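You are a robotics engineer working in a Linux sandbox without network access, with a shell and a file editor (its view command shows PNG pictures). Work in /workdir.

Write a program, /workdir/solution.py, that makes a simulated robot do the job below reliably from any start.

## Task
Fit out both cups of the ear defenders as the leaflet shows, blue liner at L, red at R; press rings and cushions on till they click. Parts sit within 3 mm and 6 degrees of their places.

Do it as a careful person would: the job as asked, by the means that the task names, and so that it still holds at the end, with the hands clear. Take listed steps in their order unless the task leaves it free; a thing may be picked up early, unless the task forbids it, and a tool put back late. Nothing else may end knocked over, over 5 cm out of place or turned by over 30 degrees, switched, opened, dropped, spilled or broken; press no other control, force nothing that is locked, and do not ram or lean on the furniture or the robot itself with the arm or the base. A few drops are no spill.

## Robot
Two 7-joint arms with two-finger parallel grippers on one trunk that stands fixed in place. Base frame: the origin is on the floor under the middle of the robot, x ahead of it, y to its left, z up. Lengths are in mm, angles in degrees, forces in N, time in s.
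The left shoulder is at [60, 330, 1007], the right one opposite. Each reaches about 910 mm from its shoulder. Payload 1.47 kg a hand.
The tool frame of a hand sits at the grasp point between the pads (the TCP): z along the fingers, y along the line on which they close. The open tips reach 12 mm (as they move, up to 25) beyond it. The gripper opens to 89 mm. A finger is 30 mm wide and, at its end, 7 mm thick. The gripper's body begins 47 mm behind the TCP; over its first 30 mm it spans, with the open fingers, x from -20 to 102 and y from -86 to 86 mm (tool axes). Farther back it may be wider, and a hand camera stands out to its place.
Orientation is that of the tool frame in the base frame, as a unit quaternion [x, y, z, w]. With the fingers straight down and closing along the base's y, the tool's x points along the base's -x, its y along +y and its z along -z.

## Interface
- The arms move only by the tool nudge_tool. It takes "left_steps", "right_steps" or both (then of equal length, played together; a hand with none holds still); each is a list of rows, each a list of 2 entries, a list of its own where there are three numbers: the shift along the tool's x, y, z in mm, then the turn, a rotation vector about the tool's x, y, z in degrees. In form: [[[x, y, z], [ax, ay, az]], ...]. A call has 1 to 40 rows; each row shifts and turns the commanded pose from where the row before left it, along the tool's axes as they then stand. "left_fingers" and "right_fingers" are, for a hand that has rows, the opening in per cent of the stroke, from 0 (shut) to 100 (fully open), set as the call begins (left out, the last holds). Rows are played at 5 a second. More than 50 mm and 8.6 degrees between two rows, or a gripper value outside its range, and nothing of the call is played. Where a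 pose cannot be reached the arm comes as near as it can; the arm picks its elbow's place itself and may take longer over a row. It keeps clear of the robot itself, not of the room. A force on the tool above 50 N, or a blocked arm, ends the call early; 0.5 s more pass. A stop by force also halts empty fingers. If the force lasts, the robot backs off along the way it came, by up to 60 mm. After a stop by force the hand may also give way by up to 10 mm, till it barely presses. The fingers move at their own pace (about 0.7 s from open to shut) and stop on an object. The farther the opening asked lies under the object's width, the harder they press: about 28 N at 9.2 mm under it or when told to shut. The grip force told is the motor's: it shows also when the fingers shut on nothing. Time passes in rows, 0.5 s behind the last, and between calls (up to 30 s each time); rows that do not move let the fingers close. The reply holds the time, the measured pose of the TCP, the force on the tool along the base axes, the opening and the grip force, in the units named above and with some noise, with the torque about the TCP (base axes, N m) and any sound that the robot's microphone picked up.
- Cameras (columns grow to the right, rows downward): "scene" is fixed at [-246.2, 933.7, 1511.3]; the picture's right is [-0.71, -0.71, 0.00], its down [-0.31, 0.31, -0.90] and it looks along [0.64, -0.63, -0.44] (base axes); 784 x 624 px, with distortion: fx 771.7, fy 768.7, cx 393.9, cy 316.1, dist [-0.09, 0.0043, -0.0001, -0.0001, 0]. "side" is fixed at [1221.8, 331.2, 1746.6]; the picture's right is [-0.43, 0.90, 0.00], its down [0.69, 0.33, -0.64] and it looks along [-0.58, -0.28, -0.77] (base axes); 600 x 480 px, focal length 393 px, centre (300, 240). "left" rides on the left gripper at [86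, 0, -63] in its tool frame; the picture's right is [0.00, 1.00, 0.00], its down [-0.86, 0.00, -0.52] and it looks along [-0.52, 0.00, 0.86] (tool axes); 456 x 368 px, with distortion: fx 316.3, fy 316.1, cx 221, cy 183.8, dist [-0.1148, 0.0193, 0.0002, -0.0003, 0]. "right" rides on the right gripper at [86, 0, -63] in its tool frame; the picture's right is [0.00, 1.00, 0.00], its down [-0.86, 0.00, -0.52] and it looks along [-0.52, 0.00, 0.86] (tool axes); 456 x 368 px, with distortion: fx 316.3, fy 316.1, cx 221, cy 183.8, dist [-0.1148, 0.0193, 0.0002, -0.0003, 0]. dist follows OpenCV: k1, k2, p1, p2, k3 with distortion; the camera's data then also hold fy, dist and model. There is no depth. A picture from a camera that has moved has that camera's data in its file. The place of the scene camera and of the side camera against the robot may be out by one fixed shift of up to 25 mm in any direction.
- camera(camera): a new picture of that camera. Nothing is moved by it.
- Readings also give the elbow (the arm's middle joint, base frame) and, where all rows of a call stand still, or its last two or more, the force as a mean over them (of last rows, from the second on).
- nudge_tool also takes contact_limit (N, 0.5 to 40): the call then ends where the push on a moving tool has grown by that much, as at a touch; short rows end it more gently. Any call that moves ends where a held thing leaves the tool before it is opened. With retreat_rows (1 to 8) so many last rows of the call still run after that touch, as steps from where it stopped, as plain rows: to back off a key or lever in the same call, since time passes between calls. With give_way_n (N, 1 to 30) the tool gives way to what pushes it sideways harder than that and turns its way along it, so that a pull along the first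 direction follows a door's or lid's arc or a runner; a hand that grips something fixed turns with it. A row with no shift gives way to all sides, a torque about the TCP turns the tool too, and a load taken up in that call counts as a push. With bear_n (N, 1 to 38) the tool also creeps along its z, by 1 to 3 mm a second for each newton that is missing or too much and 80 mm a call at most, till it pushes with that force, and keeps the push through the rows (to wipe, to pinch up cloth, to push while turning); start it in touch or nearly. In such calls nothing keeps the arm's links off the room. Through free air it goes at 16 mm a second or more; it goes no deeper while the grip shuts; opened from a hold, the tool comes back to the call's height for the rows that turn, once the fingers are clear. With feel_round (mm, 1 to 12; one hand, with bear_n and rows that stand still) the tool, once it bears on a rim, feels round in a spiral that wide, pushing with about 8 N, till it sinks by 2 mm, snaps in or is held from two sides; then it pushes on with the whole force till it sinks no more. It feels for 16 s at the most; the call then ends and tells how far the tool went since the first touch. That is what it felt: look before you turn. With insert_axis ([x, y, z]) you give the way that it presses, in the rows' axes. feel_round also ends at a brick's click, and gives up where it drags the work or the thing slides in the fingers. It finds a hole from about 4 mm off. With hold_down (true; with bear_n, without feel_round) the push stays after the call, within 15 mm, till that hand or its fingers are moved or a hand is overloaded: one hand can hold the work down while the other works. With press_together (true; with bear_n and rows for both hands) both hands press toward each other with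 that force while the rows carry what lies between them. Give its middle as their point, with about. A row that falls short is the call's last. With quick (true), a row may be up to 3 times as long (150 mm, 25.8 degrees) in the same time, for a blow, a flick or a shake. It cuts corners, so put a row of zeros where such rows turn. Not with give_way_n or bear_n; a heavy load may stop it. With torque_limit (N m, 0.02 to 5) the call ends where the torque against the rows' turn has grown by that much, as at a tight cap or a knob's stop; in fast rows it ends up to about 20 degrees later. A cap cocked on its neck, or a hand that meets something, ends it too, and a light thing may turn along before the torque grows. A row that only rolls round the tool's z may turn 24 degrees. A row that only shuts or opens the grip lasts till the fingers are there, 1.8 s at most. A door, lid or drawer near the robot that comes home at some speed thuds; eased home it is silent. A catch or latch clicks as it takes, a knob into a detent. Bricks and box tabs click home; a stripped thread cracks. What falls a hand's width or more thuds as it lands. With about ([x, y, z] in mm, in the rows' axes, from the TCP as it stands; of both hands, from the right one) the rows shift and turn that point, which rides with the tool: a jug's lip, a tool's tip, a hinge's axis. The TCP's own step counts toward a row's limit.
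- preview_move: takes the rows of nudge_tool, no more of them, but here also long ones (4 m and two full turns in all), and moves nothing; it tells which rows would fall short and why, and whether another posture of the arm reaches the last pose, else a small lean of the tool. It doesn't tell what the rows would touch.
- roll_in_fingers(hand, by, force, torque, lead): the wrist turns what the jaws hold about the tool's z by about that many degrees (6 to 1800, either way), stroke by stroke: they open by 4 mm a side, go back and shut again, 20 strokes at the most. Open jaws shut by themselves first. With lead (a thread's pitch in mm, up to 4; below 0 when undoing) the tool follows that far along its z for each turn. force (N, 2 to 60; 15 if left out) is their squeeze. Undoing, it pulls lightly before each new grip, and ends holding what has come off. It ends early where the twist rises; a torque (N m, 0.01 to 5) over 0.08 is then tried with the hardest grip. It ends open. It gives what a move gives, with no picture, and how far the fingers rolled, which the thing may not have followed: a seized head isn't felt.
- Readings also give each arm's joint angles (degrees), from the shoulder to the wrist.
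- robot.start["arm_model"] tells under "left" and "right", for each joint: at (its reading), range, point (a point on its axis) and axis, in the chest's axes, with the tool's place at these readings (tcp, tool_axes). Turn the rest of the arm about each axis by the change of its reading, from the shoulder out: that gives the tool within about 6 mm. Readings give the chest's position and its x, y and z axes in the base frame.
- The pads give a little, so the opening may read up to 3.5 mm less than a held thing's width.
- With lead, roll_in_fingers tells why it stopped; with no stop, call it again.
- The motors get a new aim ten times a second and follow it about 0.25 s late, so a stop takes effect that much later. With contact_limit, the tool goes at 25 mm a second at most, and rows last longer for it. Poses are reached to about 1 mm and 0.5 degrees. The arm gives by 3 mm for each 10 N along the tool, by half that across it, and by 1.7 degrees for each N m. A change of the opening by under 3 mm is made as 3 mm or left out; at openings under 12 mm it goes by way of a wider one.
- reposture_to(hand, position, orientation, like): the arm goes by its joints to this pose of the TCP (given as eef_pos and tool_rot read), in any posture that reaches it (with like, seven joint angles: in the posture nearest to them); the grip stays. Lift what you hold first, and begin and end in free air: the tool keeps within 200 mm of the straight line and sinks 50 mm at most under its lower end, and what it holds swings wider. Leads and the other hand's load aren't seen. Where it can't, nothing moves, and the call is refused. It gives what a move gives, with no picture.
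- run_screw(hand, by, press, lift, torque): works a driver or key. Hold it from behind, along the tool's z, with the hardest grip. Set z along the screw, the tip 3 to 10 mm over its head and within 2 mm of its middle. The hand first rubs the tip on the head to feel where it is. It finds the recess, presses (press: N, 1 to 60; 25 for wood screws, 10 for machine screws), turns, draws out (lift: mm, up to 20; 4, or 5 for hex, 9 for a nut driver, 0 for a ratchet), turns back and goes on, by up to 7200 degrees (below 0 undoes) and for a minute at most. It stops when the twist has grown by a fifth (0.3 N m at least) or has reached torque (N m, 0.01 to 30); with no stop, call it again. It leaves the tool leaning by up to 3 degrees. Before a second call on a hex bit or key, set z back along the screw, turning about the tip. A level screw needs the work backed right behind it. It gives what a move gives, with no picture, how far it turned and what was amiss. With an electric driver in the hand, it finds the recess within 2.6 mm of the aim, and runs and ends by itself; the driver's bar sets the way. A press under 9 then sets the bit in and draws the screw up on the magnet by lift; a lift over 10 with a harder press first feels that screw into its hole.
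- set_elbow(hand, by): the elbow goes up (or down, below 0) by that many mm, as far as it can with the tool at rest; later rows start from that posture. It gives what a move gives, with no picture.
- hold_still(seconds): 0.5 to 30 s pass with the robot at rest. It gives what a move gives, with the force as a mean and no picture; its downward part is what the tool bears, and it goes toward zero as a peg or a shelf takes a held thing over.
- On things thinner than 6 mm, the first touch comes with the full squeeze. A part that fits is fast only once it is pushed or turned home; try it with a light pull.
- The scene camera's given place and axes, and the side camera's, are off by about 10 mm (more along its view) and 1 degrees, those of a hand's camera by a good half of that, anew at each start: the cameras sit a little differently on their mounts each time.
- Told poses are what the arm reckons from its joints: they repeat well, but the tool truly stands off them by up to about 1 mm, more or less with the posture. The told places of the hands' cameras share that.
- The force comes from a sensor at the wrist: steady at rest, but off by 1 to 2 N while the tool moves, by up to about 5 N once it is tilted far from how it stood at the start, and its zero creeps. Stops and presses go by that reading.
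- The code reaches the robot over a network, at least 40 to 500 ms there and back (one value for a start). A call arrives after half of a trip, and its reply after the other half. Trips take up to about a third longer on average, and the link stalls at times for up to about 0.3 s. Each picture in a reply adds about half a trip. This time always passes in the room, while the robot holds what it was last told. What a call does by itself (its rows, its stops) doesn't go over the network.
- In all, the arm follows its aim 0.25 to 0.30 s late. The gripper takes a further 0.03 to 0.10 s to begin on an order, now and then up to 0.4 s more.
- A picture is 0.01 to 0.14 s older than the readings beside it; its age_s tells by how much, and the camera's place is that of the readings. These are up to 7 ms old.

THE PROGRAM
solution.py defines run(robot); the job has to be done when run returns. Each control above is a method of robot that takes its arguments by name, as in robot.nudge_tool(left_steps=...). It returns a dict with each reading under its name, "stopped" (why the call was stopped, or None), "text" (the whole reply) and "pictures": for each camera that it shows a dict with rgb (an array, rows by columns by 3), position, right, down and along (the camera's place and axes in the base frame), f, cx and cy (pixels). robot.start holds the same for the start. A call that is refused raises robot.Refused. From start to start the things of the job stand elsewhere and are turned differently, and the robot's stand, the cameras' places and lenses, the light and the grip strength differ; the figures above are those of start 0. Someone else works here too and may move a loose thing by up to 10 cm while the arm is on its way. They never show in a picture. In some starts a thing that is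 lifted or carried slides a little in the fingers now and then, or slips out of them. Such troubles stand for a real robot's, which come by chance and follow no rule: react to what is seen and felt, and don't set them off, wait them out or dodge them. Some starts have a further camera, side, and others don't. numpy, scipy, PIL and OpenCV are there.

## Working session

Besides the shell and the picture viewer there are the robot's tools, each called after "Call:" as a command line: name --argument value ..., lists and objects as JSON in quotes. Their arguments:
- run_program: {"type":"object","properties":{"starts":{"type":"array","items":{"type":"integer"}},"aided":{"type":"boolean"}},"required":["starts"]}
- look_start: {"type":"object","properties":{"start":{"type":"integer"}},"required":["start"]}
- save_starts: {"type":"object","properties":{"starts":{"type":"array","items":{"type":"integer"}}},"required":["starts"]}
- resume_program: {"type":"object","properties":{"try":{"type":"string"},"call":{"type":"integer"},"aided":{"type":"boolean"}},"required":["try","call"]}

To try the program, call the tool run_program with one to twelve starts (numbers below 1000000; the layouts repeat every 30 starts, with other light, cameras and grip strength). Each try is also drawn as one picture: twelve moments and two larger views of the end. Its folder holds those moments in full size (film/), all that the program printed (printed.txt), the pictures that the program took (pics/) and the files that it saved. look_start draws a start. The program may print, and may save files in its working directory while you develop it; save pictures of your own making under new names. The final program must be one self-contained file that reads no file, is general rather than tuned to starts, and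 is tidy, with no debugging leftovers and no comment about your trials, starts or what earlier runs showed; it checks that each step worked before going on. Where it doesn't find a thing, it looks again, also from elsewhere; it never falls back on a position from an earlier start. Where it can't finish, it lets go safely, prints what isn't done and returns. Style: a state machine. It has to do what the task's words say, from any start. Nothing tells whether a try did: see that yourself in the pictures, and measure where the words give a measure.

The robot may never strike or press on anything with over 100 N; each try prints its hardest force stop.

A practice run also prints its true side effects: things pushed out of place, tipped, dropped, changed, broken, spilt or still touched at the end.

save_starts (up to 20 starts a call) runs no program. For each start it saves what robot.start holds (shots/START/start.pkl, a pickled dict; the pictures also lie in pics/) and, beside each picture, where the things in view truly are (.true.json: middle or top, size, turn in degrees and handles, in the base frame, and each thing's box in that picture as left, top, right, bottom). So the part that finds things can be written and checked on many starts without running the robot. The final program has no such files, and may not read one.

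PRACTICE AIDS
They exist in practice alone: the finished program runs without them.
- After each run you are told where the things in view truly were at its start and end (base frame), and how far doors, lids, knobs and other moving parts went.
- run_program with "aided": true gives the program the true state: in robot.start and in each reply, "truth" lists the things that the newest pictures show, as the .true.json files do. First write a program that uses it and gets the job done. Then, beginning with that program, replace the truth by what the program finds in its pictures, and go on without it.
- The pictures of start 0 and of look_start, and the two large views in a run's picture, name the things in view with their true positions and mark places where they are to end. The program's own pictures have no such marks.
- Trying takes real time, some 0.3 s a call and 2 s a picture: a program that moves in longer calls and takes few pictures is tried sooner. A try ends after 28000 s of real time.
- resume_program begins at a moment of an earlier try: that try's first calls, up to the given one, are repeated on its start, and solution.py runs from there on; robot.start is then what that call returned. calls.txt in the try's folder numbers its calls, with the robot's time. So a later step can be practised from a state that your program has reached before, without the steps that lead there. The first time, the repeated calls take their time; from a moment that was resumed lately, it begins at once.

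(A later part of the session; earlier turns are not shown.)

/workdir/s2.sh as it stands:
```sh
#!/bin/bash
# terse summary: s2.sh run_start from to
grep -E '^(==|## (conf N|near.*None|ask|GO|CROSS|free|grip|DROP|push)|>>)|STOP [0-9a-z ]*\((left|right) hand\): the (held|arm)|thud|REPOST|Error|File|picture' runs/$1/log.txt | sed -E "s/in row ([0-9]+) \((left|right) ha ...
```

```bash
cd /workdir && cat sum.sh; cat dbg.py | head -80; ls runs/028_start102; grep -n -i "stop\|left the" runs/028_start102/printed.txt | head; grep -n -i "left the\|stopp" runs/028_start102/calls.txt | cut -c1-300 | head
```

```text
#!/bin/bash
# sum.sh NNN : only what was unusual in each try of that run
for d in runs/$1_start*; do r=$(basename $d); echo "=== $r el $(grep -c ELBOW $d/log.txt) maxe $(grep -oE ' e-?[0-9]+' $d/log.txt | tr -d ' e-' | sort -n | tail -1) $(grep -E '^cpu' $d/log.txt)"
awk '/^== /{st=$3} (st=="press"||st=="check") && /held thing left/{next} {print}' $d/log.txt > /tmp/l_$r.txt; mkdir -p /tmp/runs/$r; mv /tmp/l_$r.txt /tmp/runs/$r/log.txt
(cd /tmp; /workdir/s2.sh $r) | sed -E 's/^0 prepare( 0 survey( p[0-9]+){6}){2} 0 survey 0 fd( p[0-9]+)+( 0 fd( p[0-9]+)+)? //' | grep -v -E '^(p[0-9]+ )?[0-9] approach p[0-9]+ [0-9] pick p[0-9]+ [0-9] carry p[0-9]+ [0-9] set_in p[0-9]+ [0-9] check p[0-9]+ [0-9] press [0-9] check p[0-9]+ \| >> The|^8 finish' | sed -E 's/; the commanded.*//; s/the held thing left the tool/LEFT/' | cut -c1-250
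grep -E "passed its limit|blocked|leant" $d/log.txt | cut -c1-60 | head -3
done

# ---- development logging (not part of the final program)
import pickle as _pk, time as _tm, traceback as _tb
_DROP=0; _RNG={}; _PLAN={}; _TR=[None]; _EXTRA=False; _LOG=[]; _VIEWS=[]; _J=[]
np.set_printoptions(precision=1,suppress=True,linewidth=200)
def _ps(p): return 'None' if p is None else f"{p.p} y{p.yaw:.1f} t{p.tilt:.1f}"
_play=Hand.play; _look=Hand.look
def _p(self,rows,opening=None,**o):
    if _DROP and _JOB and _J[-1] in('carry','set_in') and opening is None and not o and len(rows)>4:
        j=_JOB[0]; rng=_RNG.setdefault(j.done,np.random.default_rng(int(abs(j.trays[0].p[1])*10)+j.done))
        if j.done not in _PLAN: _PLAN[j.done]=('carry' if rng.random()<_DROP else 'set_in',rng.random())
        st,fr=_PLAN[j.done]; lat=np.linalg.norm((np.sum([r[0] for r in rows],axis=0)@self.pose.R.T)[:2])
        if st==_J[-1] and lat>30:
            _PLAN[j.done]=('',0); k=(len(rows)-2)*fr; part=[[list(np.multiply(x,k%1)) for x in rows[int(k)]]]
            _play(self,rows[:int(k)]+part); _play(self,[STILL]*3,self.opening+25)
            _LOG.append(f'## DROP at {j.defenders.inverse()(self.tips)}'); self.reply['stopped']='dropped'; return 'dropped'
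    r=_play(self,rows,opening,**o); q=self.reply
    extra={k:v for k,v in q.items() if not k.startswith(('left','right','chest','stop')) and k not in('clock','text','pictures','truth')}
    _LOG.append(f"  {q['clock']:.0f} {self.side[0]} n{len(rows)} {'' if opening is None else 'o%.0f'%opening} {' '.join(f'{k[0]}{k[1]}{x:g}' for k,x in o.items() if np.isscalar(x))} {self.tips} y{self.pose.yaw:.0f} l{180-self.pose.tilt:.0f} op{self.read('opening')} g{self.read('grasp_force')} F{np.round(self.read('contact_force')).astype(int)} j{np.round(self.read('joint angles')).astype(int)} e{self.read('elbow')[1]:.0f} {'STOP '+str(r)[8:75] if r else ''} {extra or ''}")
    return r
def _l(self):
    v=_look(self); v.index=len(_VIEWS)
    _VIEWS.append(dict(told=(self.told_mount.p,self.told_mount.R),picture=v.picture,tool=(v.tool.p,v.tool.R),opening=v.opening,mount=(self.mount.p,self.mount.R),side=self.side,t=self.reply['clock'],line=len(_LOG),state=_J[-1] if _J else None,job=_snap()))
    tr=_TR[0]; _VIEWS[-1]['truth']=tr
    _LOG.append(f"  picture {v.index}")
    return v
_JOB=[]
def _snap():
    j=_JOB[0]; f=lambda p: None if p is None else (p.p,p.R)
    return dict(done=j.done,on_cup=j.on_cup,defenders=f(j.defenders),part=f(j.part),in_hand=f(j.in_hand),sides=j.sides,trays=[f(t) for t in j.trays],loose=[(KINDS.index(k),f(p)) for k,p in j.loose])
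Hand.play=_p; Hand.look=_l
def _wrap(cls,name,after):
    f=getattr(cls,name)
    def g(self,*a,**k):
        r=f(self,*a,**k); t=after(self,r,*a)
        if t: _LOG.append('## '+t)
        return r
    g.__name__=name; setattr(cls,name,g)
def _state(name):
    f=getattr(Job,name)
    def g(self):
        _JOB[:]=[self]
        if _EXTRA and name=='carry' and _J[-1]=='pick': _J.append('gripped'); self.hand.look()
        _J.append(name); _LOG.append(f'== {self.done} {name}'); return f(self)
    g.__name__=name; setattr(Job,name,g)
for _n in 'prepare survey find_defenders arrange choose_part search_part approach size_up pick put_down carry set_in recover make_room check press finish'.split():
    if hasattr(Job,_n): _state(_n)
_find=View.find
def _f(self,thing,*a,**k):
    r=_find(self,thing,*a,**k); self.merit=r[0][0] if r else -1; return r
View.find=_f
_wrap(View,'find_near',lambda s,r,th,g,*a:None if _J[-1]=='survey' or g[0].p[2]>752 and _J[-1] in('carry','set_in','check') else f"near m{s.merit:.2f} "+('None' if r is None else f"{_ps(r)} d {(g[0].inverse()@r).p} {spin_of((g[0].inverse()@r).R)}"))
_wrap(View,'confirm',lambda s,r,th,e,o:'conf '+('None' if r is None else 'same' if r is e else f'{(e.inverse()@r).p} {spin_of((e.inverse()@r).R)}')+' '+' '.join('-' if p is None else '%.2f'%(s.likeness(th,p,1)**.5*s.agreement(th,p)) for p in (e,*o)))
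_fa=find_askew
def find_askew(*a):
    l,p=_fa(*a); _LOG.append(f'## askew {l:.2f} {p((0,0,a[1].level/2))} y{wrap(p.yaw,180):.0f} t{p.tilt:.0f}'+_truth(a[2])); return l,p
def _truth(p):
    T=_TR[0] or []; T=T.get('things',[]) if isinstance(T,dict) else T
    t=[x for x in T if 'defenders' not in x['name'] and 'centre' in x and apart(x['centre'],p)<45]
    return ' TRUE '+' '.join(f"{x['name'][-4:]}{x['centre']} y{wrap(x['yaw']+90,180):.0f} t{x['tilt']}" for x in t) if t else ''
_grips=GripPlanner.grips
_min=min
def min(*a,**k):
    r=_min(*a,**k)
    if isinstance(r,Grip): _LOG.append(f'## grip {r.hand.side} {r.style} cost {r.cost:.1f} open {r.opening:.0f} shut {r.shut:.0f} of {_ps(_JOB[0].part)}')
    return r
_wrap(Job,'take_stock',lambda s,r,*a:'stock '+' '.join(f"{k.name[:3]}{p.p[:2].round().astype(int)}" for k,p in s.loose)+' trays '+' '.join(f"{t.p[:2].round().astype(int)}" for t in s.trays))
_wrap(Job,'find_defenders',lambda s,r:f'defenders {_ps(s.defenders)} {s.sides}')
_wrap(Job,'free_place',lambda s,r,*a:f'free place {r}')
_wrap(Job,'calibrate',lambda s,r:f'mount {bool(r)} {(s.hand.told_mount.inverse()@s.hand.mount).p} {10*spin_of((s.hand.told_mount.inverse()@s.hand.mount).R)}')
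_wrap(SlidePlanner,'plan',lambda s,r:'plan '+('None' if r is None else f'{r[0].side} lean {r[2]} to {_ps(r[3][-1])}'))
_wrap(Hand,'cross',lambda s,r,*a:None if r else 'CROSS FAILED')
_wrap(Hand,'go',lambda s,r,*a:None if r else f'GO FAILED {(s.pose.inverse()@a[-1]).p} {spin_of((s.pose.inverse()@a[-1]).R)}')
_print=print
def print(*a):
    t=' '.join(str(x) for x in a); _LOG.append('>> '+t)
    if 'is home' not in t and 'Not done' not in t: _print(t)
_run=run
def run(robot):
    t=_tm.process_time(); rp=robot.reposture_to
calls.txt
film
film.png
log.txt
pics
printed.txt
solution.py
views.pkl
```

```bash
cd /workdir && grep -n -B4 -A4 "STOP" runs/028_start102/log.txt | grep -v "^--" | cut -c1-230 | awk 'NR<=75'
```

```text
88-## near m0.31 [710.3 385.5 754. ] y-3.1 t0.0 d [ 0.2 -0.4  0. ] [0.  0.  0.5]
89-  128 l n3   [706.2 394.9 785.7] y-63 l12 op88.8 g0.0 F[0 0 0] j[-17  44  12  83   4  49 -74] e390  
90-  130 l n9  co3 [705.3 393.7 766.3] y-63 l12 op88.8 g0.0 F[0 0 0] j[-17  46  12  84   4  47 -74] e391  
91-  132 l n3 o57  [705.7 392.  757.6] y-63 l12 op60.4 g7.2 F[0 0 0] j[-17  46  12  84   4  47 -74] e391  
92:  133 l n1   [705.9 392.6 759.5] y-63 l12 op62.4 g10.3 F[0 0 0] j[-17  46  12  84   4  47 -74] e391 STOP in row 1 (left hand): the held thing left the tool; the commanded p 
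93-  135 l n3 o60  [706.  392.6 759.3] y-63 l12 op59.5 g4.5 F[0 0 1] j[-17  46  12  84   4  47 -74] e391  
94-  135 l n1   [706.  392.6 759.3] y-63 l12 op59.5 g4.5 F[0 0 1] j[-17  46  12  84   4  47 -74] e391  
95-== 0 put_down
96-## free place [708.3 364.2 754. ]
149-## conf same 0.93 0.94
150-== 0 press
151-  189 l n4 o0  [656.5 137.2 821.8] y5 l12 op0.0 g20.4 F[0 0 0] j[19 31  0 97 -7 40 28] e266  
152-  191 l n9  co4 [656.1 137.5 790.3] y5 l12 op0.0 g20.7 F[0 0 0] j[19 34 -1 98 -7 36 29] e262  
153:  194 l n21  co3 [656.2 138.  770.1] y5 l12 op0.0 g21.8 F[0 0 1] j[19 36 -1 99 -8 34 29] e260 STOP in row 12 (left hand): the force on the tool changed by as much as  
154-  196 l n5   [656.3 136.9 821.4] y5 l12 op0.0 g20.3 F[0 0 0] j[19 32  0 97 -7 40 28] e266  
155-== 0 check
156-  197 l n4 o89  [622.6 138.2 849.5] y5 l20 op88.8 g0.1 F[0 0 0] j[ 24  22  -5 113 -14  28  37] e269  
157-  picture 28
171-## near m0.89 [717.4 451.4 754. ] y4.4 t0.0 d [-0.2  0.3  0. ] [0.  0.  0.2]
172-  207 l n3   [708.2 450.  779.7] y5 l20 op66.8 g0.1 F[0 0 0] j[-11  38   1  99   4  23 -10] e372  
173-  210 l n9  co3 [707.7 451.  761.6] y4 l20 op66.8 g0.0 F[0 0 0] j[-12  40   1  99   4  21 -11] e375  
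174-  212 l n3 o44  [709.2 451.1 758. ] y4 l20 op45.1 g7.3 F[0 0 0] j[-12  40   1  99   5  22 -11] e376  
175:  212 l n1   [709.1 451.4 758.5] y4 l20 op47.5 g8.1 F[0 0 0] j[-12  40   1  99   5  22 -11] e376 STOP in row 1 (left hand): the held thing left the tool; the commanded p 
176-  214 l n3 o47  [709.  451.3 758.6] y4 l20 op48.0 g2.4 F[0 0 0] j[-12  40   1  99   5  22 -11] e375  
177-  214 l n1   [709.  451.4 758.7] y4 l20 op48.0 g2.4 F[0 0 0] j[-12  40   1  99   5  22 -11] e375  
178-== 1 carry
179-  216 l n6   [708.8 451.5 799.6] y4 l20 op48.0 g2.5 F[0 0 0] j[-12  35   1  99   4  26 -10] e372  
185-== 1 set_in
186-  224 l n7   [657.1   4.6 794.6] y5 l20 op48.0 g2.4 F[0 0 0] j[ 35  41  -5  89 -14  35  46] e202  
187-  picture 32
188-## conf same 1.00 1.00 0.94
189:  226 l n6  co3 [657.    4.5 786.4] y5 l20 op48.0 g2.0 F[0 0 0] j[ 35  42  -6  89 -14  34  47] e200 STOP in row 6 (left hand): the force on the tool changed by as much as w 
190-  228 l n3 o66  [655.8   4.4 789.6] y5 l20 op66.0 g0.0 F[0 0 0] j[ 35  42  -6  89 -14  34  47] e200  
191-  229 l n5   [655.3   4.6 809.6] y5 l20 op66.0 g0.1 F[0 0 0] j[ 35  40  -5  89 -14  36  46] e204  
192-== 1 check
193-  230 l n3   [655.7   4.1 821.1] y5 l20 op66.0 g0.1 F[0 0 0] j[ 35  39  -5  89 -14  37  46] e206  
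197-## conf same 0.91 0.91
198-== 1 press
199-  233 l n4 o0  [666.8   6.  820.7] y5 l12 op0.0 g20.3 F[0 0 0] j[31 45 -2 75 -8 51 39] e207  
200-  236 l n8  co4 [666.8   6.3 791.8] y5 l12 op0.0 g20.2 F[0 0 0] j[31 47 -2 76 -8 48 40] e204  
201:  239 l n21  co3 [667.    6.9 769.8] y5 l12 op0.0 g19.7 F[0 0 0] j[31 49 -2 76 -8 46 40] e201 STOP in row 13 (left hand): the force on the tool changed by as much as  
202-  240 l n5   [666.5   6.4 821.3] y5 l12 op0.0 g19.0 F[0 0 0] j[30 45 -1 75 -7 51 39] e208  
203-== 1 check
204-  242 l n4 o89  [634.4   6.8 849.8] y5 l20 op88.8 g0.1 F[0 0 0] j[ 37  34  -6  93 -15  38  47] e212  
205-  picture 34
243-## conf same 0.92 0.96
244-== 2 press
245-  274 l n4 o0  [656.1 137.4 821.5] y5 l12 op0.0 g22.5 F[0 0 0] j[24 32 -6 97 -3 40 26] e255  
246-  276 l n9  co4 [656.2 137.3 791. ] y5 l12 op0.0 g23.2 F[0 0 0] j[24 34 -6 98 -3 36 26] e251  
247:  279 l n13  co3 [655.9 137.1 778.4] y5 l12 op0.0 g22.3 F[0 0 1] j[24 36 -6 98 -3 35 26] e250 STOP in row 9 (left hand): the force on the tool changed by as much as w 
248-  280 l n5   [656.2 137.1 821.3] y5 l12 op0.0 g22.5 F[0 0 0] j[24 32 -6 97 -3 40 26] e255  
249-== 2 check
250-  282 l n4 o89  [621.5 138.3 865.4] y5 l20 op88.8 g0.1 F[0 0 0] j[ 29  20 -10 113 -10  30  34] e265  
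251-  picture 40
289-## conf same 0.99 1.00
290-== 3 press
291-  315 l n4 o0  [667.2   6.4 820.7] y5 l12 op0.0 g21.2 F[0 0 0] j[ 36  45 -10  76   0  50  34] e194  
292-  317 l n8  co4 [667.4   6.7 791.2] y5 l12 op0.0 g21.2 F[0 0 0] j[ 36  47 -10  77   0  47  34] e190  
293:  320 l n13  co3 [667.6   6.5 777.9] y5 l12 op0.0 g21.8 F[-1  0  2] j[36 48 -9 77  0 45 35] e189 STOP in row 10 (left hand): the force on the tool changed by as much as  
294-  321 l n5   [667.7   6.4 820.8] y5 l12 op0.0 g20.6 F[0 0 0] j[ 36  45 -10  76   0  50  34] e194  
295-== 3 check
296-  323 l n4 o89  [632.6   6.5 865.8] y5 l20 op88.8 g0.1 F[0 0 0] j[ 44  33 -14  93  -7  39  42] e201  
297-  picture 46
339-## conf same 1.00 1.00
340-== 4 press
341-  363 r n4 o46  [654.9 137.9 821.1] y5 l20 op46.0 g0.0 F[-1  0  0] j[ 42  57  -1  56 -13  52  42] e-149  
342-  365 r n6  co4 [654.6 138.1 802.8] y6 l20 op46.0 g0.0 F[-1  0  1] j[ 42  58  -2  56 -13  50  43] e-148  
343:  367 r n14  co3 [655.5 138.5 792.6] y5 l20 op46.0 g0.1 F[-1  0  1] j[ 42  59  -2  56 -13  49  43] e-146 STOP in row 8 (right hand): the force on the tool changed by as much as  
344-  370 r n12  be31 [660.  141.7 790.9] y5 l21 op44.4 g7.2 F[-7 -5 32] j[ 42  60  -2  56 -14  47  44] e-144  {'heard': 'snap'}
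345:  371 r n4   [656.9 140.  791.6] y5 l20 op45.6 g0.0 F[-1  1  2] j[ 42  60  -2  57 -13  48  43] e-146 STOP in row 2 (right hand): the held thing left the tool; the commanded  
346-  373 r n4   [657.4 139.6 820.4] y5 l20 op45.6 g0.0 F[-1  0  0] j[ 42  58  -2  55 -13  51  42] e-148  
347-== 4 check
348-  374 r n4 o89  [614.9 135.2 868.4] y5 l20 op88.8 g0.1 F[-1  0  0] j[ 44  47  -2  68 -14  50  45] e-159  
349-  picture 53
387-## conf same 1.00 1.00
```

Call:
run_program --starts '[112,113,114,115,116,117,118,119,120,121,122,123]'

```text
start 112: the program ran to its end; ended at 471 s after 274 calls; force stops 0; side effects: none; picture: runs/029_start112/film.png
truly, at the start (base frame, mm): ear defenders middle [681.0, 96.0, 768.0], turned -12.0 degrees; damper pad middle [734.0, 404.0, 762.0], turned -86.0 degrees; cup liner middle [629.0, 310.0, 759.0], turned -93.0 degrees; damper pad middle [733.0, 310.0, 762.0], turned -93.0 degrees; cup liner middle [630.0, 404.0, 759.0], turned -87.0 degrees; clamp ring middle [703.0, -134.0, 762.0], turned -86.0 degrees; ear cushion middle [597.0, -135.0, 763.0], turned -91.0 degrees; clamp ring middle [704.0, -230.0, 762.0], turned -91.0 degrees; ear cushion middle [598.0, -231.0, 763.0], turned -87.0 degrees
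truly, at the end (base frame, mm): ear defenders middle [633.0, 59.0, 768.0], turned -82.0 degrees; damper pad middle [695.0, 1.0, 762.0], turned -82.0 degrees; cup liner middle [676.0, 132.0, 775.0], turned -81.0 degrees; damper pad middle [676.0, 132.0, 762.0], turned -82.0 degrees; cup liner middle [694.0, 1.0, 775.0], turned -83.0 degrees; clamp ring middle [676.0, 132.0, 788.0], turned -82.0 degrees; ear cushion middle [676.0, 132.0, 800.0], turned -82.0 degrees; clamp ring middle [695.0, 1.0, 788.0], turned -82.0 degrees; ear cushion middle [695.0, 1.0, 800.0], turned -83.0 degrees; foam tray middle [681.0, 357.0, 755.0], turned -90.0 degrees; cushion tray middle [650.0, -183.0, 755.0], turned -89.0 degrees; leaflet middle [882.0, -320.0, 883.0], turned -90.0 degrees; case lid middle [853.0, 342.0, 769.0], turned to -0.0 degrees (shut 0.0, open 170.0); case lid middle [854.0, 422.0, 769.0], turned to -0.0 degrees (shut 0.0, open 170.0); spare case middle [853.0, 342.0, 759.0], turned -96.0 degrees; spare case middle [854.0, 422.0, 759.0], turned -83.0 degrees
truly, parts that move: case lid turns from 0 (shut) to 170 (open) degrees: -0 at the start, -0 to -0 on the way, -0 at the end; case lid turns from 0 (shut) to 170 (open) degrees: -0 at the start, -0 to -0 on the way, -0 at the end; case lid turns from 0 (shut) to 170 (open) degrees: -0 at the start, -0 to -0 on the way, -0 at the end; case lid turns from 0 (shut) to 170 (open) degrees: -0 at the start, -0 to -0 on the way, -0 at the end; case lid turns from 0 (shut) to 170 (open) degrees: -0 at the start, -0 to -0 on the way, -0 at the end; case lid turns from 0 (shut) to 170 (open) degrees: -0 at the start, -0 to -0 on the way, -0 at the end
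The damper pad is home at L.
The damper pad is home at R.
The blue liner is home at L.
The red liner is home at R.
The clamp ring is home at L.
The clamp ring is home at R.
The cushion is home at L.
The cushion is home at R.
Both cups are fitted out.

start 113: the program ran to its end; ended at 474 s after 256 calls; force stops 0; side effects: none; picture: runs/029_start113/film.png
truly, at the start (base frame, mm): ear defenders middle [656.0, 5.0, 768.0], turned -81.0 degrees; damper pad middle [668.0, 304.0, 762.0], turned -90.0 degrees; cup liner middle [558.0, 217.0, 759.0], turned -97.0 degrees; damper pad middle [662.0, 210.0, 762.0], turned -97.0 degrees; cup liner middle [564.0, 311.0, 759.0], turned -91.0 degrees; clamp ring middle [661.0, -225.0, 762.0], turned -87.0 degrees; ear cushion middle [555.0, -225.0, 763.0], turned -92.0 degrees; clamp ring middle [661.0, -321.0, 762.0], turned -92.0 degrees; ear cushion middle [555.0, -321.0, 763.0], turned -88.0 degrees; foam tray middle [613.0, 260.0, 755.0], turned -94.0 degrees; cushion tray middle [608.0, -273.0, 755.0], turned -90.0 degrees
truly, at the end (base frame, mm): ear defenders middle [665.0, 10.0, 768.0], turned -80.0 degrees; damper pad middle [728.0, -46.0, 762.0], turned -81.0 degrees; cup liner middle [706.0, 85.0, 775.0], turned -80.0 degrees; damper pad middle [706.0, 85.0, 762.0], turned -80.0 degrees; cup liner middle [727.0, -46.0, 775.0], turned -80.0 degrees; clamp ring middle [706.0, 84.0, 788.0], turned -81.0 degrees; ear cushion middle [706.0, 84.0, 800.0], turned -80.0 degrees; clamp ring middle [728.0, -46.0, 788.0], turned -82.0 degrees; ear cushion middle [728.0, -46.0, 800.0], turned -81.0 degrees; cushion tray middle [608.0, -273.0, 755.0], turned -90.0 degrees; foam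 tray middle [613.0, 260.0, 755.0], turned -94.0 degrees; leaflet middle [832.0, -420.0, 883.0], turned -90.0 degrees; case lid middle [804.0, 322.0, 769.0], turned to -0.0 degrees (shut 0.0, open 170.0); spare case middle [804.0, 322.0, 759.0], turned -83.0 degrees; case lid middle [803.0, 242.0, 769.0], turned to -0.0 degrees (shut 0.0, open 170.0); spare case middle [803.0, 242.0, 759.0], turned -96.0 degrees
truly, parts that move: case lid turns from 0 (shut) to 170 (open) degrees: -0 at the start, -0 to -0 on the way, -0 at the end; case lid turns from 0 (shut) to 170 (open) degrees: -0 at the start, -0 to -0 on the way, -0 at the end; case lid turns from 0 (shut) to 170 (open) degrees: -0 at the start, -0 to -0 on the way, -0 at the end; case lid turns from 0 (shut) to 170 (open) degrees: -0 at the start, -0 to -0 on the way, -0 at the end; case lid turns from 0 (shut) to 170 (open) degrees: -0 at the start, -0 to -0 on the way, -0 at the end; case lid turns from 0 (shut) to 170 (open) degrees: -0 at the start, -0 to -0 on the way, -0 at the end; case lid turns from 0 (shut) to 170 (open) degrees: -0 at the start, -0 to -0 on the way, -0 at the end
The damper pad is home at L.
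The damper pad is home at R.
The blue liner is home at L.
The red liner is home at R.
The clamp ring is home at L.
The clamp ring is home at R.
The cushion is home at L.
The cushion is home at R.
Both cups are fitted out.

start 114: the program ran to its end; ended at 466 s after 281 calls; force stops 0; side effects: none; picture: runs/029_start114/film.png
truly, at the start (base frame, mm): ear defenders middle [717.0, 30.0, 768.0], turned -104.0 degrees; damper pad middle [769.0, 341.0, 762.0], turned -93.0 degrees; cup liner middle [655.0, 260.0, 759.0], turned -100.0 degrees; damper pad middle [758.0, 248.0, 762.0], turned -100.0 degrees; cup liner middle [666.0, 354.0, 759.0], turned -94.0 degrees; clamp ring middle [758.0, -188.0, 762.0], turned -92.0 degrees; ear cushion middle [652.0, -179.0, 763.0], turned -97.0 degrees; clamp ring middle [750.0, -284.0, 762.0], turned -97.0 degrees; ear cushion middle [644.0, -275.0, 763.0], turned -93.0 degrees; foam tray middle [712.0, 301.0, 755.0], turned -97.0 degrees
truly, at the end (base frame, mm): ear defenders middle [661.0, 25.0, 768.0], turned -83.0 degrees; damper pad middle [723.0, -34.0, 762.0], turned -83.0 degrees; cup liner middle [707.0, 96.0, 775.0], turned -81.0 degrees; damper pad middle [706.0, 97.0, 762.0], turned -82.0 degrees; cup liner middle [722.0, -34.0, 775.0], turned -83.0 degrees; clamp ring middle [706.0, 97.0, 788.0], turned -83.0 degrees; ear cushion middle [706.0, 97.0, 800.0], turned -83.0 degrees; clamp ring middle [722.0, -34.0, 788.0], turned -83.0 degrees; ear cushion middle [722.0, -34.0, 800.0], turned -83.0 degrees; foam tray middle [712.0, 301.0, 755.0], turned -97.0 degrees; cushion tray middle [701.0, -231.0, 755.0], turned -95.0 degrees; leaflet middle [932.0, -370.0, 883.0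], turned -90.0 degrees; case lid middle [904.0, 372.0, 769.0], turned to -0.0 degrees (shut 0.0, open 170.0); spare case middle [904.0, 372.0, 759.0], turned -83.0 degrees; case lid middle [903.0, 292.0, 769.0], turned to -0.0 degrees (shut 0.0, open 170.0); spare case middle [903.0, 292.0, 759.0], turned -96.0 degrees
truly, parts that move: case lid turns from 0 (shut) to 170 (open) degrees: -0 at the start, -0 to -0 on the way, -0 at the end; case lid turns from 0 (shut) to 170 (open) degrees: -0 at the start, -0 to -0 on the way, -0 at the end; case lid turns from 0 (shut) to 170 (open) degrees: -0 at the start, -0 to -0 on the way, -0 at the end; case lid turns from 0 (shut) to 170 (open) degrees: -0 at the start, -0 to -0 on the way, -0 at the end; case lid turns from 0 (shut) to 170 (open) degrees: -0 at the start, -0 to -0 on the way, -0 at the end; case lid turns from 0 (shut) to 170 (open) degrees: -0 at the start, -0 to -0 on the way, -0 at the end
The damper pad is home at L.
The damper pad is home at R.
The blue liner is home at L.
The red liner is home at R.
The clamp ring is home at L.
The clamp ring is home at R.
The cushion is home at L.
The cushion is home at R.
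Both cups are fitted out.

start 115: the program ran to its end; ended at 537 s after 264 calls; force stops 0; side effects: none; picture: runs/029_start115/film.png
truly, at the start (base frame, mm): ear defenders middle [640.0, 45.0, 768.0], turned -178.0 degrees; damper pad middle [683.0, 374.0, 762.0], turned -88.0 degrees; cup liner middle [576.0, 285.0, 759.0], turned -95.0 degrees; damper pad middle [679.0, 280.0, 762.0], turned -95.0 degrees; cup liner middle [579.0, 379.0, 759.0], turned -89.0 degrees; clamp ring middle [647.0, -152.0, 762.0], turned -89.0 degrees; ear cushion middle [541.0, -148.0, 763.0], turned -94.0 degrees; clamp ring middle [643.0, -248.0, 762.0], turned -94.0 degrees; ear cushion middle [537.0, -244.0, 763.0], turned -90.0 degrees; foam tray middle [629.0, 330.0, 755.0], turned -92.0 degrees; cushion tray middle [592.0, -198.0, 755.0], turned -92.0 degrees; case lid middle [803.0, 342.0, 769.0], turned to -0.0 degrees (shut 0.0, open 170.0)
truly, at the end (base frame, mm): ear defenders middle [618.0, 51.0, 768.0], turned -91.0 degrees; damper pad middle [670.0, -16.0, 762.0], turned -91.0 degrees; cup liner middle [672.0, 116.0, 775.0], turned -92.0 degrees; damper pad middle [672.0, 117.0, 762.0], turned -90.0 degrees; cup liner middle [670.0, -16.0, 775.0], turned -91.0 degrees; clamp ring middle [672.0, 117.0, 788.0], turned -91.0 degrees; ear cushion middle [672.0, 117.0, 800.0], turned -91.0 degrees; clamp ring middle [670.0, -15.0, 788.0], turned -91.0 degrees; ear cushion middle [670.0, -15.0, 800.0], turned -91.0 degrees; foam tray middle [629.0, 330.0, 755.0], turned -92.0 degrees; leaflet middle [832.0, -320.0, 883.0], turned -90.0 degrees; case lid middle [803.0, 342.0, 769.0], turned to -0.0 degrees (shut 0.0, open 170.0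); cushion tray middle [592.0, -198.0, 755.0], turned -92.0 degrees; case lid middle [804.0, 422.0, 769.0], turned to -0.0 degrees (shut 0.0, open 170.0); spare case middle [803.0, 342.0, 759.0], turned -96.0 degrees; spare case middle [804.0, 422.0, 759.0], turned -83.0 degrees
truly, parts that move: case lid turns from 0 (shut) to 170 (open) degrees: -0 at the start, -0 to -0 on the way, -0 at the end; case lid turns from 0 (shut) to 170 (open) degrees: -0 at the start, -0 to -0 on the way, -0 at the end; case lid turns from 0 (shut) to 170 (open) degrees: -0 at the start, -0 to -0 on the way, -0 at the end; case lid turns from 0 (shut) to 170 (open) degrees: -0 at the start, -0 to -0 on the way, -0 at the end
The damper pad is home at L.
The damper pad is home at R.
The blue liner is home at L.
The red liner is home at R.
The clamp ring is home at L.
The clamp ring is home at R.
The cushion is home at L.
The cushion is home at R.
Both cups are fitted out.

start 116: the program ran to its end; ended at 454 s after 261 calls; force stops 0; side effects: none; picture: runs/029_start116/film.png
truly, at the start (base frame, mm): ear defenders middle [614.0, -34.0, 768.0], turned 174.0 degrees; damper pad middle [663.0, 252.0, 762.0], turned -85.0 degrees; cup liner middle [560.0, 157.0, 759.0], turned -92.0 degrees; damper pad middle [664.0, 158.0, 762.0], turned -92.0 degrees; cup liner middle [559.0, 251.0, 759.0], turned -86.0 degrees; clamp ring middle [660.0, -237.0, 762.0], turned -87.0 degrees; ear cushion middle [554.0, -237.0, 763.0], turned -92.0 degrees; clamp ring middle [660.0, -333.0, 762.0], turned -92.0 degrees; ear cushion middle [554.0, -333.0, 763.0], turned -88.0 degrees; foam tray middle [611.0, 205.0, 755.0], turned -89.0 degrees; cushion tray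 middle [607.0, -285.0, 755.0], turned -90.0 degrees
truly, at the end (base frame, mm): ear defenders middle [608.0, -44.0, 768.0], turned -95.0 degrees; damper pad middle [655.0, -115.0, 762.0], turned -95.0 degrees; cup liner middle [666.0, 17.0, 775.0], turned -95.0 degrees; damper pad middle [667.0, 17.0, 762.0], turned -95.0 degrees; cup liner middle [654.0, -115.0, 775.0], turned -95.0 degrees; clamp ring middle [667.0, 16.0, 788.0], turned -95.0 degrees; ear cushion middle [667.0, 16.0, 800.0], turned -95.0 degrees; clamp ring middle [655.0, -115.0, 788.0], turned -96.0 degrees; ear cushion middle [655.0, -115.0, 800.0], turned -95.0 degrees; cushion tray middle [607.0, -285.0, 755.0], turned -90.0 degrees; leaflet middle [832.0, -420.0, 883.0], turned -90.0 degrees; foam tray middle [611.0, 205.0, 755.0], turned -89.0 degrees; case lid middle [804.0, 322.0, 769.0], turned to -0.0 degrees (shut 0.0, open 170.0); spare case middle [804.0, 322.0, 759.0], turned -83.0 degrees; case lid middle [803.0, 242.0, 769.0], turned to -0.0 degrees (shut 0.0, open 170.0); spare case middle [803.0, 242.0, 759.0], turned -96.0 degrees
truly, parts that move: case lid turns from 0 (shut) to 170 (open) degrees: -0 at the start, -0 to -0 on the way, -0 at the end; case lid turns from 0 (shut) to 170 (open) degrees: -0 at the start, -0 to -0 on the way, -0 at the end; case lid turns from 0 (shut) to 170 (open) degrees: -0 at the start, -0 to -0 on the way, -0 at the end; case lid turns from 0 (shut) to 170 (open) degrees: -0 at the start, -0 to -0 on the way, -0 at the end; case lid turns from 0 (shut) to 170 (open) degrees: -0 at the start, -0 to -0 on the way, -0 at the end
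The damper pad is home at L.
The damper pad is home at R.
The blue liner is home at L.
The red liner is home at R.
The clamp ring is home at L.
The clamp ring is home at R.
The cushion is home at L.
The cushion is home at R.
Both cups are fitted out.

start 117: the program ran to its end; ended at 460 s after 262 calls; force stops 0; side effects: none; picture: runs/029_start117/film.png
truly, at the start (base frame, mm): ear defenders middle [648.0, -66.0, 768.0], turned -89.0 degrees; damper pad middle [663.0, 276.0, 762.0], turned -95.0 degrees; cup liner middle [547.0, 199.0, 759.0], turned -102.0 degrees; damper pad middle [650.0, 183.0, 762.0], turned -102.0 degrees; cup liner middle [561.0, 292.0, 759.0], turned -96.0 degrees; clamp ring middle [641.0, -273.0, 762.0], turned -89.0 degrees; ear cushion middle [535.0, -270.0, 763.0], turned -94.0 degrees; clamp ring middle [639.0, -369.0, 762.0], turned -94.0 degrees; ear cushion middle [533.0, -366.0, 763.0], turned -90.0 degrees; cushion tray middle [587.0, -319.0, 755.0], turned -92.0 degrees; foam tray middle [605.0, 238.0, 755.0], turned -99.0 degrees
truly, at the end (base frame, mm): ear defenders middle [654.0, -62.0, 768.0], turned -88.0 degrees; damper pad middle [710.0, -127.0, 762.0], turned -88.0 degrees; cup liner middle [706.0, 5.0, 775.0], turned -89.0 degrees; damper pad middle [706.0, 5.0, 762.0], turned -88.0 degrees; cup liner middle [709.0, -128.0, 775.0], turned -88.0 degrees; clamp ring middle [706.0, 5.0, 788.0], turned -88.0 degrees; ear cushion middle [706.0, 5.0, 800.0], turned -89.0 degrees; clamp ring middle [710.0, -127.0, 788.0], turned -88.0 degrees; ear cushion middle [710.0, -127.0, 800.0], turned -88.0 degrees; cushion tray middle [587.0, -319.0, 755.0], turned -92.0 degrees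; foam tray middle [605.0, 238.0, 755.0], turned -99.0 degrees; leaflet middle [832.0, -420.0, 883.0], turned -90.0 degrees; case lid middle [804.0, 322.0, 769.0], turned to -0.0 degrees (shut 0.0, open 170.0); spare case middle [804.0, 322.0, 759.0], turned -83.0 degrees; case lid middle [803.0, 242.0, 769.0], turned to -0.0 degrees (shut 0.0, open 170.0); spare case middle [803.0, 242.0, 759.0], turned -96.0 degrees
truly, parts that move: case lid turns from 0 (shut) to 170 (open) degrees: -0 at the start, -0 to -0 on the way, -0 at the end; case lid turns from 0 (shut) to 170 (open) degrees: -0 at the start, -0 to -0 on the way, -0 at the end; case lid turns from 0 (shut) to 170 (open) degrees: -0 at the start, -0 to -0 on the way, -0 at the end; case lid turns from 0 (shut) to 170 (open) degrees: -0 at the start, -0 to -0 on the way, -0 at the end; case lid turns from 0 (shut) to 170 (open) degrees: -0 at the start, -0 to -0 on the way, -0 at the end; case lid turns from 0 (shut) to 170 (open) degrees: -0 at the start, -0 to -0 on the way, -0 at the end; case lid turns from 0 (shut) to 170 (open) degrees: -0 at the start, -0 to -0 on the way, -0 at the end
The damper pad is home at L.
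The damper pad is home at R.
The blue liner is home at L.
The red liner is home at R.
The clamp ring is home at L.
The clamp ring is home at R.
The cushion is home at L.
The cushion is home at R.
Both cups are fitted out.

start 118: the program ran to its end; ended at 508 s after 263 calls; force stops 0; side effects: none; picture: runs/029_start118/film.png
truly, at the start (base frame, mm): ear defenders middle [680.0, 55.0, 768.0], turned 173.0 degrees; damper pad middle [702.0, 365.0, 762.0], turned -80.0 degrees; cup liner middle [610.0, 260.0, 759.0], turned -87.0 degrees; damper pad middle [713.0, 272.0, 762.0], turned -87.0 degrees; cup liner middle [599.0, 353.0, 759.0], turned -81.0 degrees; clamp ring middle [701.0, -187.0, 762.0], turned -90.0 degrees; ear cushion middle [595.0, -182.0, 763.0], turned -95.0 degrees; clamp ring middle [696.0, -283.0, 762.0], turned -95.0 degrees; ear cushion middle [590.0, -278.0, 763.0], turned -91.0 degrees
truly, at the end (base frame, mm): ear defenders middle [635.0, 38.0, 768.0], turned -89.0 degrees; damper pad middle [690.0, -27.0, 762.0], turned -89.0 degrees; cup liner middle [687.0, 105.0, 775.0], turned -90.0 degrees; damper pad middle [687.0, 105.0, 762.0], turned -88.0 degrees; cup liner middle [689.0, -28.0, 775.0], turned -90.0 degrees; clamp ring middle [686.0, 105.0, 788.0], turned -88.0 degrees; ear cushion middle [686.0, 105.0, 800.0], turned -88.0 degrees; clamp ring middle [690.0, -27.0, 788.0], turned -88.0 degrees; ear cushion middle [690.0, -27.0, 800.0], turned -89.0 degrees; foam tray middle [656.0, 312.0, 755.0], turned -84.0 degrees; cushion tray middle [645.0, -233.0, 755.0], turned -93.0 degrees; leaflet middle [882.0, -370.0, 883.0], turned -90.0 degrees; case lid middle [854.0, 372.0, 769.0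], turned to -0.0 degrees (shut 0.0, open 170.0); spare case middle [854.0, 372.0, 759.0], turned -83.0 degrees; case lid middle [853.0, 292.0, 769.0], turned to -0.0 degrees (shut 0.0, open 170.0); spare case middle [853.0, 292.0, 759.0], turned -96.0 degrees
truly, parts that move: case lid turns from 0 (shut) to 170 (open) degrees: -0 at the start, -0 to -0 on the way, -0 at the end; case lid turns from 0 (shut) to 170 (open) degrees: -0 at the start, -0 to -0 on the way, -0 at the end; case lid turns from 0 (shut) to 170 (open) degrees: -0 at the start, -0 to -0 on the way, -0 at the end; case lid turns from 0 (shut) to 170 (open) degrees: -0 at the start, -0 to -0 on the way, -0 at the end; case lid turns from 0 (shut) to 170 (open) degrees: -0 at the start, -0 to -0 on the way, -0 at the end
The damper pad is home at L.
The damper pad is home at R.
The blue liner is home at L.
The red liner is home at R.
The clamp ring is home at L.
The clamp ring is home at R.
The cushion is home at L.
The cushion is home at R.
Both cups are fitted out.

start 119: the program ran to its end; ended at 417 s after 253 calls; force stops 0; side effects: none; picture: runs/029_start119/film.png
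truly, at the start (base frame, mm): ear defenders middle [583.0, -66.0, 768.0], turned -88.0 degrees; damper pad middle [654.0, 219.0, 762.0], turned -90.0 degrees; cup liner middle [544.0, 133.0, 759.0], turned -97.0 degrees; damper pad middle [648.0, 125.0, 762.0], turned -97.0 degrees; cup liner middle [551.0, 226.0, 759.0], turned -91.0 degrees; clamp ring middle [659.0, -299.0, 762.0], turned -88.0 degrees; ear cushion middle [553.0, -298.0, 763.0], turned -93.0 degrees; clamp ring middle [658.0, -395.0, 762.0], turned -93.0 degrees; ear cushion middle [552.0, -394.0, 763.0], turned -89.0 degrees; foam tray middle [599.0, 176.0, 755.0], turned -94.0 degrees; cushion tray middle [606.0, -346.0, 755.0], turned -91.0 degrees
truly, at the end (base frame, mm): ear defenders middle [589.0, -65.0, 768.0], turned -88.0 degrees; damper pad middle [645.0, -129.0, 762.0], turned -88.0 degrees; cup liner middle [639.0, 3.0, 775.0], turned -88.0 degrees; damper pad middle [640.0, 3.0, 762.0], turned -88.0 degrees; cup liner middle [644.0, -129.0, 775.0], turned -91.0 degrees; clamp ring middle [640.0, 3.0, 788.0], turned -88.0 degrees; ear cushion middle [640.0, 3.0, 800.0], turned -87.0 degrees; clamp ring middle [645.0, -129.0, 788.0], turned -88.0 degrees; ear cushion middle [645.0, -129.0, 800.0], turned -88.0 degrees; cushion tray middle [606.0, -346.0, 755.0], turned -91.0 degrees; leaflet middle [832.0, -470.0, 883.0], turned -90.0 degrees; foam tray middle [599.0, 176.0, 755.0], turned -94.0 degrees; case lid middle [804.0, 272.0, 769.0], turned to -0.0 degrees (shut 0.0, open 170.0); spare case middle [804.0, 272.0, 759.0], turned -83.0 degrees; jar lid middle [855.0, -198.0, 859.0], turned -160.0 degrees; case lid middle [803.0, 192.0, 769.0], turned to -0.0 degrees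 (shut 0.0, open 170.0)
truly, parts that move: case lid turns from 0 (shut) to 170 (open) degrees: -0 at the start, -0 to -0 on the way, -0 at the end; case lid turns from 0 (shut) to 170 (open) degrees: -0 at the start, -0 to -0 on the way, -0 at the end; case lid turns from 0 (shut) to 170 (open) degrees: -0 at the start, -0 to -0 on the way, -0 at the end; case lid turns from 0 (shut) to 170 (open) degrees: -0 at the start, -0 to -0 on the way, -0 at the end; case lid turns from 0 (shut) to 170 (open) degrees: -0 at the start, -0 to -0 on the way, -0 at the end
The damper pad is home at L.
The damper pad is home at R.
The blue liner is home at L.
The red liner is home at R.
The clamp ring is home at L.
The clamp ring is home at R.
The cushion is home at L.
The cushion is home at R.
Both cups are fitted out.

start 120: the program ran to its end; ended at 477 s after 274 calls; force stops 0; side effects: none; picture: runs/029_start120/film.png
truly, at the start (base frame, mm): ear defenders middle [758.0, -75.0, 768.0], turned -82.0 degrees; damper pad middle [772.0, 235.0, 762.0], turned -97.0 degrees; cup liner middle [652.0, 163.0, 759.0], turned -104.0 degrees; damper pad middle [754.0, 142.0, 762.0], turned -104.0 degrees; cup liner middle [670.0, 255.0, 759.0], turned -98.0 degrees; clamp ring middle [751.0, -317.0, 762.0], turned -87.0 degrees; ear cushion middle [645.0, -317.0, 763.0], turned -92.0 degrees; clamp ring middle [751.0, -413.0, 762.0], turned -92.0 degrees; ear cushion middle [645.0, -413.0, 763.0], turned -88.0 degrees; cushion tray middle [698.0, -365.0, 755.0], turned -90.0 degrees; leaflet middle [932.0, -470.0, 883.0], turned -90.0 degrees; jar lid middle [955.0, -198.0, 859.0], turned -160.0 degrees
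truly, at the end (base frame, mm): ear defenders middle [657.0, -18.0, 768.0], turned -97.0 degrees; damper pad middle [702.0, -90.0, 762.0], turned -97.0 degrees; cup liner middle [718.0, 41.0, 775.0], turned -97.0 degrees; damper pad middle [719.0, 41.0, 762.0], turned -97.0 degrees; cup liner middle [702.0, -91.0, 775.0], turned -98.0 degrees; clamp ring middle [718.0, 41.0, 788.0], turned -97.0 degrees; ear cushion middle [718.0, 41.0, 800.0], turned -97.0 degrees; clamp ring middle [702.0, -90.0, 788.0], turned -97.0 degrees; ear cushion middle [702.0, -90.0, 800.0], turned -97.0 degrees; cushion tray middle [698.0, -365.0, 755.0], turned -90.0 degrees; foam tray middle [712.0, 199.0, 755.0], turned -101.0 degrees; leaflet middle [932.0, -470.0, 883.0], turned -90.0 degrees; case lid middle [904.0, 272.0, 769.0], turned to -0.0 degrees (shut 0.0, open 170.0); spare case middle [904.0, 272.0, 759.0], turned -83.0 degrees; case lid middle [903.0, 192.0, 769.0], turned to -0.0 degrees (shut 0.0, open 170.0); spare case middle [903.0, 192.0, 759.0], turned -96.0 degrees
truly, parts that move: case lid turns from 0 (shut) to 170 (open) degrees: -0 at the start, -0 to -0 on the way, -0 at the end; case lid turns from 0 (shut) to 170 (open) degrees: -0 at the start, -0 to -0 on the way, -0 at the end; case lid turns from 0 (shut) to 170 (open) degrees: -0 at the start, -0 to -0 on the way, -0 at the end; case lid turns from 0 (shut) to 170 (open) degrees: -0 at the start, -0 to -0 on the way, -0 at the end; case lid turns from 0 (shut) to 170 (open) degrees: -0 at the start, -0 to -0 on the way, -0 at the end; case lid turns from 0 (shut) to 170 (open) degrees: -0 at the start, -0 to -0 on the way, -0 at the end
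The damper pad is home at L.
The damper pad is home at R.
The blue liner is home at L.
The red liner is home at R.
The clamp ring is home at L.
The clamp ring is home at R.
The cushion is home at L.
The cushion is home at R.
Both cups are fitted out.

start 121: the program ran to its end; ended at 449 s after 266 calls; force stops 0; side effects: none; picture: runs/029_start121/film.png
truly, at the start (base frame, mm): ear defenders middle [712.0, 12.0, 768.0], turned -82.0 degrees; damper pad middle [734.0, 320.0, 762.0], turned -84.0 degrees; cup liner middle [634.0, 222.0, 759.0], turned -91.0 degrees; damper pad middle [738.0, 226.0, 762.0], turned -91.0 degrees; cup liner middle [630.0, 316.0, 759.0], turned -85.0 degrees; clamp ring middle [706.0, -205.0, 762.0], turned -90.0 degrees; ear cushion middle [600.0, -199.0, 763.0], turned -95.0 degrees; clamp ring middle [700.0, -300.0, 762.0], turned -95.0 degrees; ear cushion middle [595.0, -295.0, 763.0], turned -91.0 degrees; foam tray middle [684.0, 271.0, 755.0], turned -88.0 degrees; cushion tray middle [650.0, -250.0, 755.0], turned -93.0 degrees; case lid middle [853.0, 292.0, 769.0], turned to -0.0 degrees (shut 0.0, open 170.0); spare case middle [853.0, 292.0, 759.0], turned -96.0 degrees
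truly, at the end (base frame, mm): ear defenders middle [652.0, 19.0, 768.0], turned -85.0 degrees; damper pad middle [711.0, -42.0, 762.0], turned -86.0 degrees; cup liner middle [701.0, 90.0, 775.0], turned -87.0 degrees; damper pad middle [701.0, 90.0, 762.0], turned -85.0 degrees; cup liner middle [711.0, -42.0, 775.0], turned -87.0 degrees; clamp ring middle [700.0, 90.0, 788.0], turned -85.0 degrees; ear cushion middle [700.0, 90.0, 800.0], turned -86.0 degrees; clamp ring middle [711.0, -42.0, 788.0], turned -85.0 degrees; ear cushion middle [711.0, -42.0, 800.0], turned -86.0 degrees; foam tray middle [684.0, 271.0, 755.0], turned -88.0 degrees; cushion tray middle [650.0, -250.0, 755.0], turned -93.0 degrees; leaflet middle [882.0, -370.0, 883.0], turned -90.0 degrees; case lid middle [854.0, 372.0, 769.0], turned to -0.0 degrees (shut 0.0, open 170.0); spare case middle [854.0, 372.0, 759.0], turned -83.0 degrees; case lid middle [853.0, 292.0, 769.0], turned to -0.0 degrees (shut 0.0, open 170.0); spare case middle [853.0, 292.0, 759.0], turned -96.0 degrees
truly, parts that move: case lid turns from 0 (shut) to 170 (open) degrees: -0 at the start, -0 to -0 on the way, -0 at the end; case lid turns from 0 (shut) to 170 (open) degrees: -0 at the start, -0 to -0 on the way, -0 at the end; case lid turns from 0 (shut) to 170 (open) degrees: -0 at the start, -0 to -0 on the way, -0 at the end; case lid turns from 0 (shut) to 170 (open) degrees: -0 at the start, -0 to -0 on the way, -0 at the end; case lid turns from 0 (shut) to 170 (open) degrees: -0 at the start, -0 to -0 on the way, -0 at the end; case lid turns from 0 (shut) to 170 (open) degrees: -0 at the start, -0 to -0 on the way, -0 at the end
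The damper pad is home at L.
The damper pad is home at R.
The blue liner is home at L.
The red liner is home at R.
The clamp ring is home at L.
The clamp ring is home at R.
The cushion is home at L.
The cushion is home at R.
Both cups are fitted out.

start 122: the program ran to its end; ended at 545 s after 335 calls; force stops 0; side effects: none; picture: runs/029_start122/film.png
truly, at the start (base frame, mm): ear defenders middle [690.0, 40.0, 768.0], turned -97.0 degrees; damper pad middle [762.0, 339.0, 762.0], turned -81.0 degrees; cup liner middle [666.0, 238.0, 759.0], turned -88.0 degrees; damper pad middle [770.0, 246.0, 762.0], turned -88.0 degrees; cup liner middle [659.0, 331.0, 759.0], turned -82.0 degrees; clamp ring middle [745.0, -183.0, 762.0], turned -81.0 degrees; ear cushion middle [640.0, -194.0, 763.0], turned -86.0 degrees; clamp ring middle [756.0, -278.0, 762.0], turned -86.0 degrees; ear cushion middle [651.0, -290.0, 763.0], turned -82.0 degrees; foam tray middle [714.0, 288.0, 755.0], turned -85.0 degrees
truly, at the end (base frame, mm): ear defenders middle [660.0, 7.0, 768.0], turned -87.0 degrees; damper pad middle [716.0, -56.0, 762.0], turned -88.0 degrees; cup liner middle [710.0, 76.0, 775.0], turned -89.0 degrees; damper pad middle [710.0, 75.0, 762.0], turned -87.0 degrees; cup liner middle [716.0, -56.0, 775.0], turned -89.0 degrees; clamp ring middle [710.0, 76.0, 788.0], turned -87.0 degrees; ear cushion middle [710.0, 76.0, 800.0], turned -87.0 degrees; clamp ring middle [716.0, -56.0, 788.0], turned -88.0 degrees; ear cushion middle [716.0, -56.0, 800.0], turned -87.0 degrees; foam tray middle [714.0, 288.0, 755.0], turned -85.0 degrees; cushion tray middle [698.0, -236.0, 755.0], turned -84.0 degrees; leaflet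 middle [932.0, -370.0, 883.0], turned -90.0 degrees; case lid middle [904.0, 372.0, 769.0], turned to -0.0 degrees (shut 0.0, open 170.0); spare case middle [904.0, 372.0, 759.0], turned -83.0 degrees; case lid middle [903.0, 292.0, 769.0], turned to -0.0 degrees (shut 0.0, open 170.0); spare case middle [903.0, 292.0, 759.0], turned -96.0 degrees
truly, parts that move: case lid turns from 0 (shut) to 170 (open) degrees: -0 at the start, -0 to -0 on the way, -0 at the end; case lid turns from 0 (shut) to 170 (open) degrees: -0 at the start, -0 to -0 on the way, -0 at the end; case lid turns from 0 (shut) to 170 (open) degrees: -0 at the start, -0 to -0 on the way, -0 at the end; case lid turns from 0 (shut) to 170 (open) degrees: -0 at the start, -0 to -0 on the way, -0 at the end; case lid turns from 0 (shut) to 170 (open) degrees: -0 at the start, -0 to -0 on the way, -0 at the end
The damper pad is home at L.
The damper pad is home at R.
The blue liner is home at L.
The red liner is home at R.
The clamp ring is home at L.
The clamp ring is home at R.
The cushion is home at L.
The cushion is home at R.
Both cups are fitted out.

start 123: the program ran to its end; ended at 544 s after 259 calls; force stops 0; side effects: none; picture: runs/029_start123/film.png
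truly, at the start (base frame, mm): ear defenders middle [611.0, -94.0, 768.0], turned -104.0 degrees; damper pad middle [657.0, 253.0, 762.0], turned -83.0 degrees; cup liner middle [558.0, 154.0, 759.0], turned -90.0 degrees; damper pad middle [662.0, 159.0, 762.0], turned -90.0 degrees; cup liner middle [553.0, 248.0, 759.0], turned -84.0 degrees; clamp ring middle [638.0, -321.0, 762.0], turned -87.0 degrees; ear cushion middle [532.0, -321.0, 763.0], turned -92.0 degrees; clamp ring middle [638.0, -417.0, 762.0], turned -92.0 degrees; ear cushion middle [532.0, -417.0, 763.0], turned -88.0 degrees; cushion tray middle [585.0, -369.0, 755.0], turned -90.0 degrees; foam tray middle [608.0, 204.0, 755.0], turned -87.0 degrees
truly, at the end (base frame, mm): ear defenders middle [618.0, -92.0, 768.0], turned -104.0 degrees; damper pad middle [655.0, -169.0, 762.0], turned -104.0 degrees; cup liner middle [685.0, -40.0, 775.0], turned -104.0 degrees; damper pad middle [686.0, -40.0, 762.0], turned -104.0 degrees; cup liner middle [654.0, -168.0, 775.0], turned -105.0 degrees; clamp ring middle [686.0, -41.0, 788.0], turned -103.0 degrees; ear cushion middle [686.0, -41.0, 800.0], turned -104.0 degrees; clamp ring middle [655.0, -169.0, 788.0], turned -104.0 degrees; ear cushion middle [655.0, -169.0, 800.0], turned -104.0 degrees; cushion tray middle [585.0, -369.0, 755.0], turned -90.0 degrees; foam tray middle [608.0, 204.0, 755.0], turned -87.0 degrees; leaflet middle [832.0, -470.0, 883.0], turned -90.0 degrees; case lid middle [804.0, 272.0, 769.0], turned to -0.0 degrees (shut 0.0, open 170.0); spare case middle [804.0, 272.0, 759.0], turned -83.0 degrees; jar lid middle [855.0, -198.0, 859.0], turned -160.0 degrees; case lid middle [803.0, 192.0, 769.0], turned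 to -0.0 degrees (shut 0.0, open 170.0)
truly, parts that move: case lid turns from 0 (shut) to 170 (open) degrees: -0 at the start, -0 to -0 on the way, -0 at the end; case lid turns from 0 (shut) to 170 (open) degrees: -0 at the start, -0 to -0 on the way, -0 at the end; case lid turns from 0 (shut) to 170 (open) degrees: -0 at the start, -0 to -0 on the way, -0 at the end; case lid turns from 0 (shut) to 170 (open) degrees: -0 at the start, -0 to -0 on the way, -0 at the end
The damper pad is home at L.
The damper pad is home at R.
The blue liner is home at L.
The red liner is home at R.
The clamp ring is home at L.
The clamp ring is home at R.
The cushion is home at L.
The cushion is home at R.
Both cups are fitted out.
```

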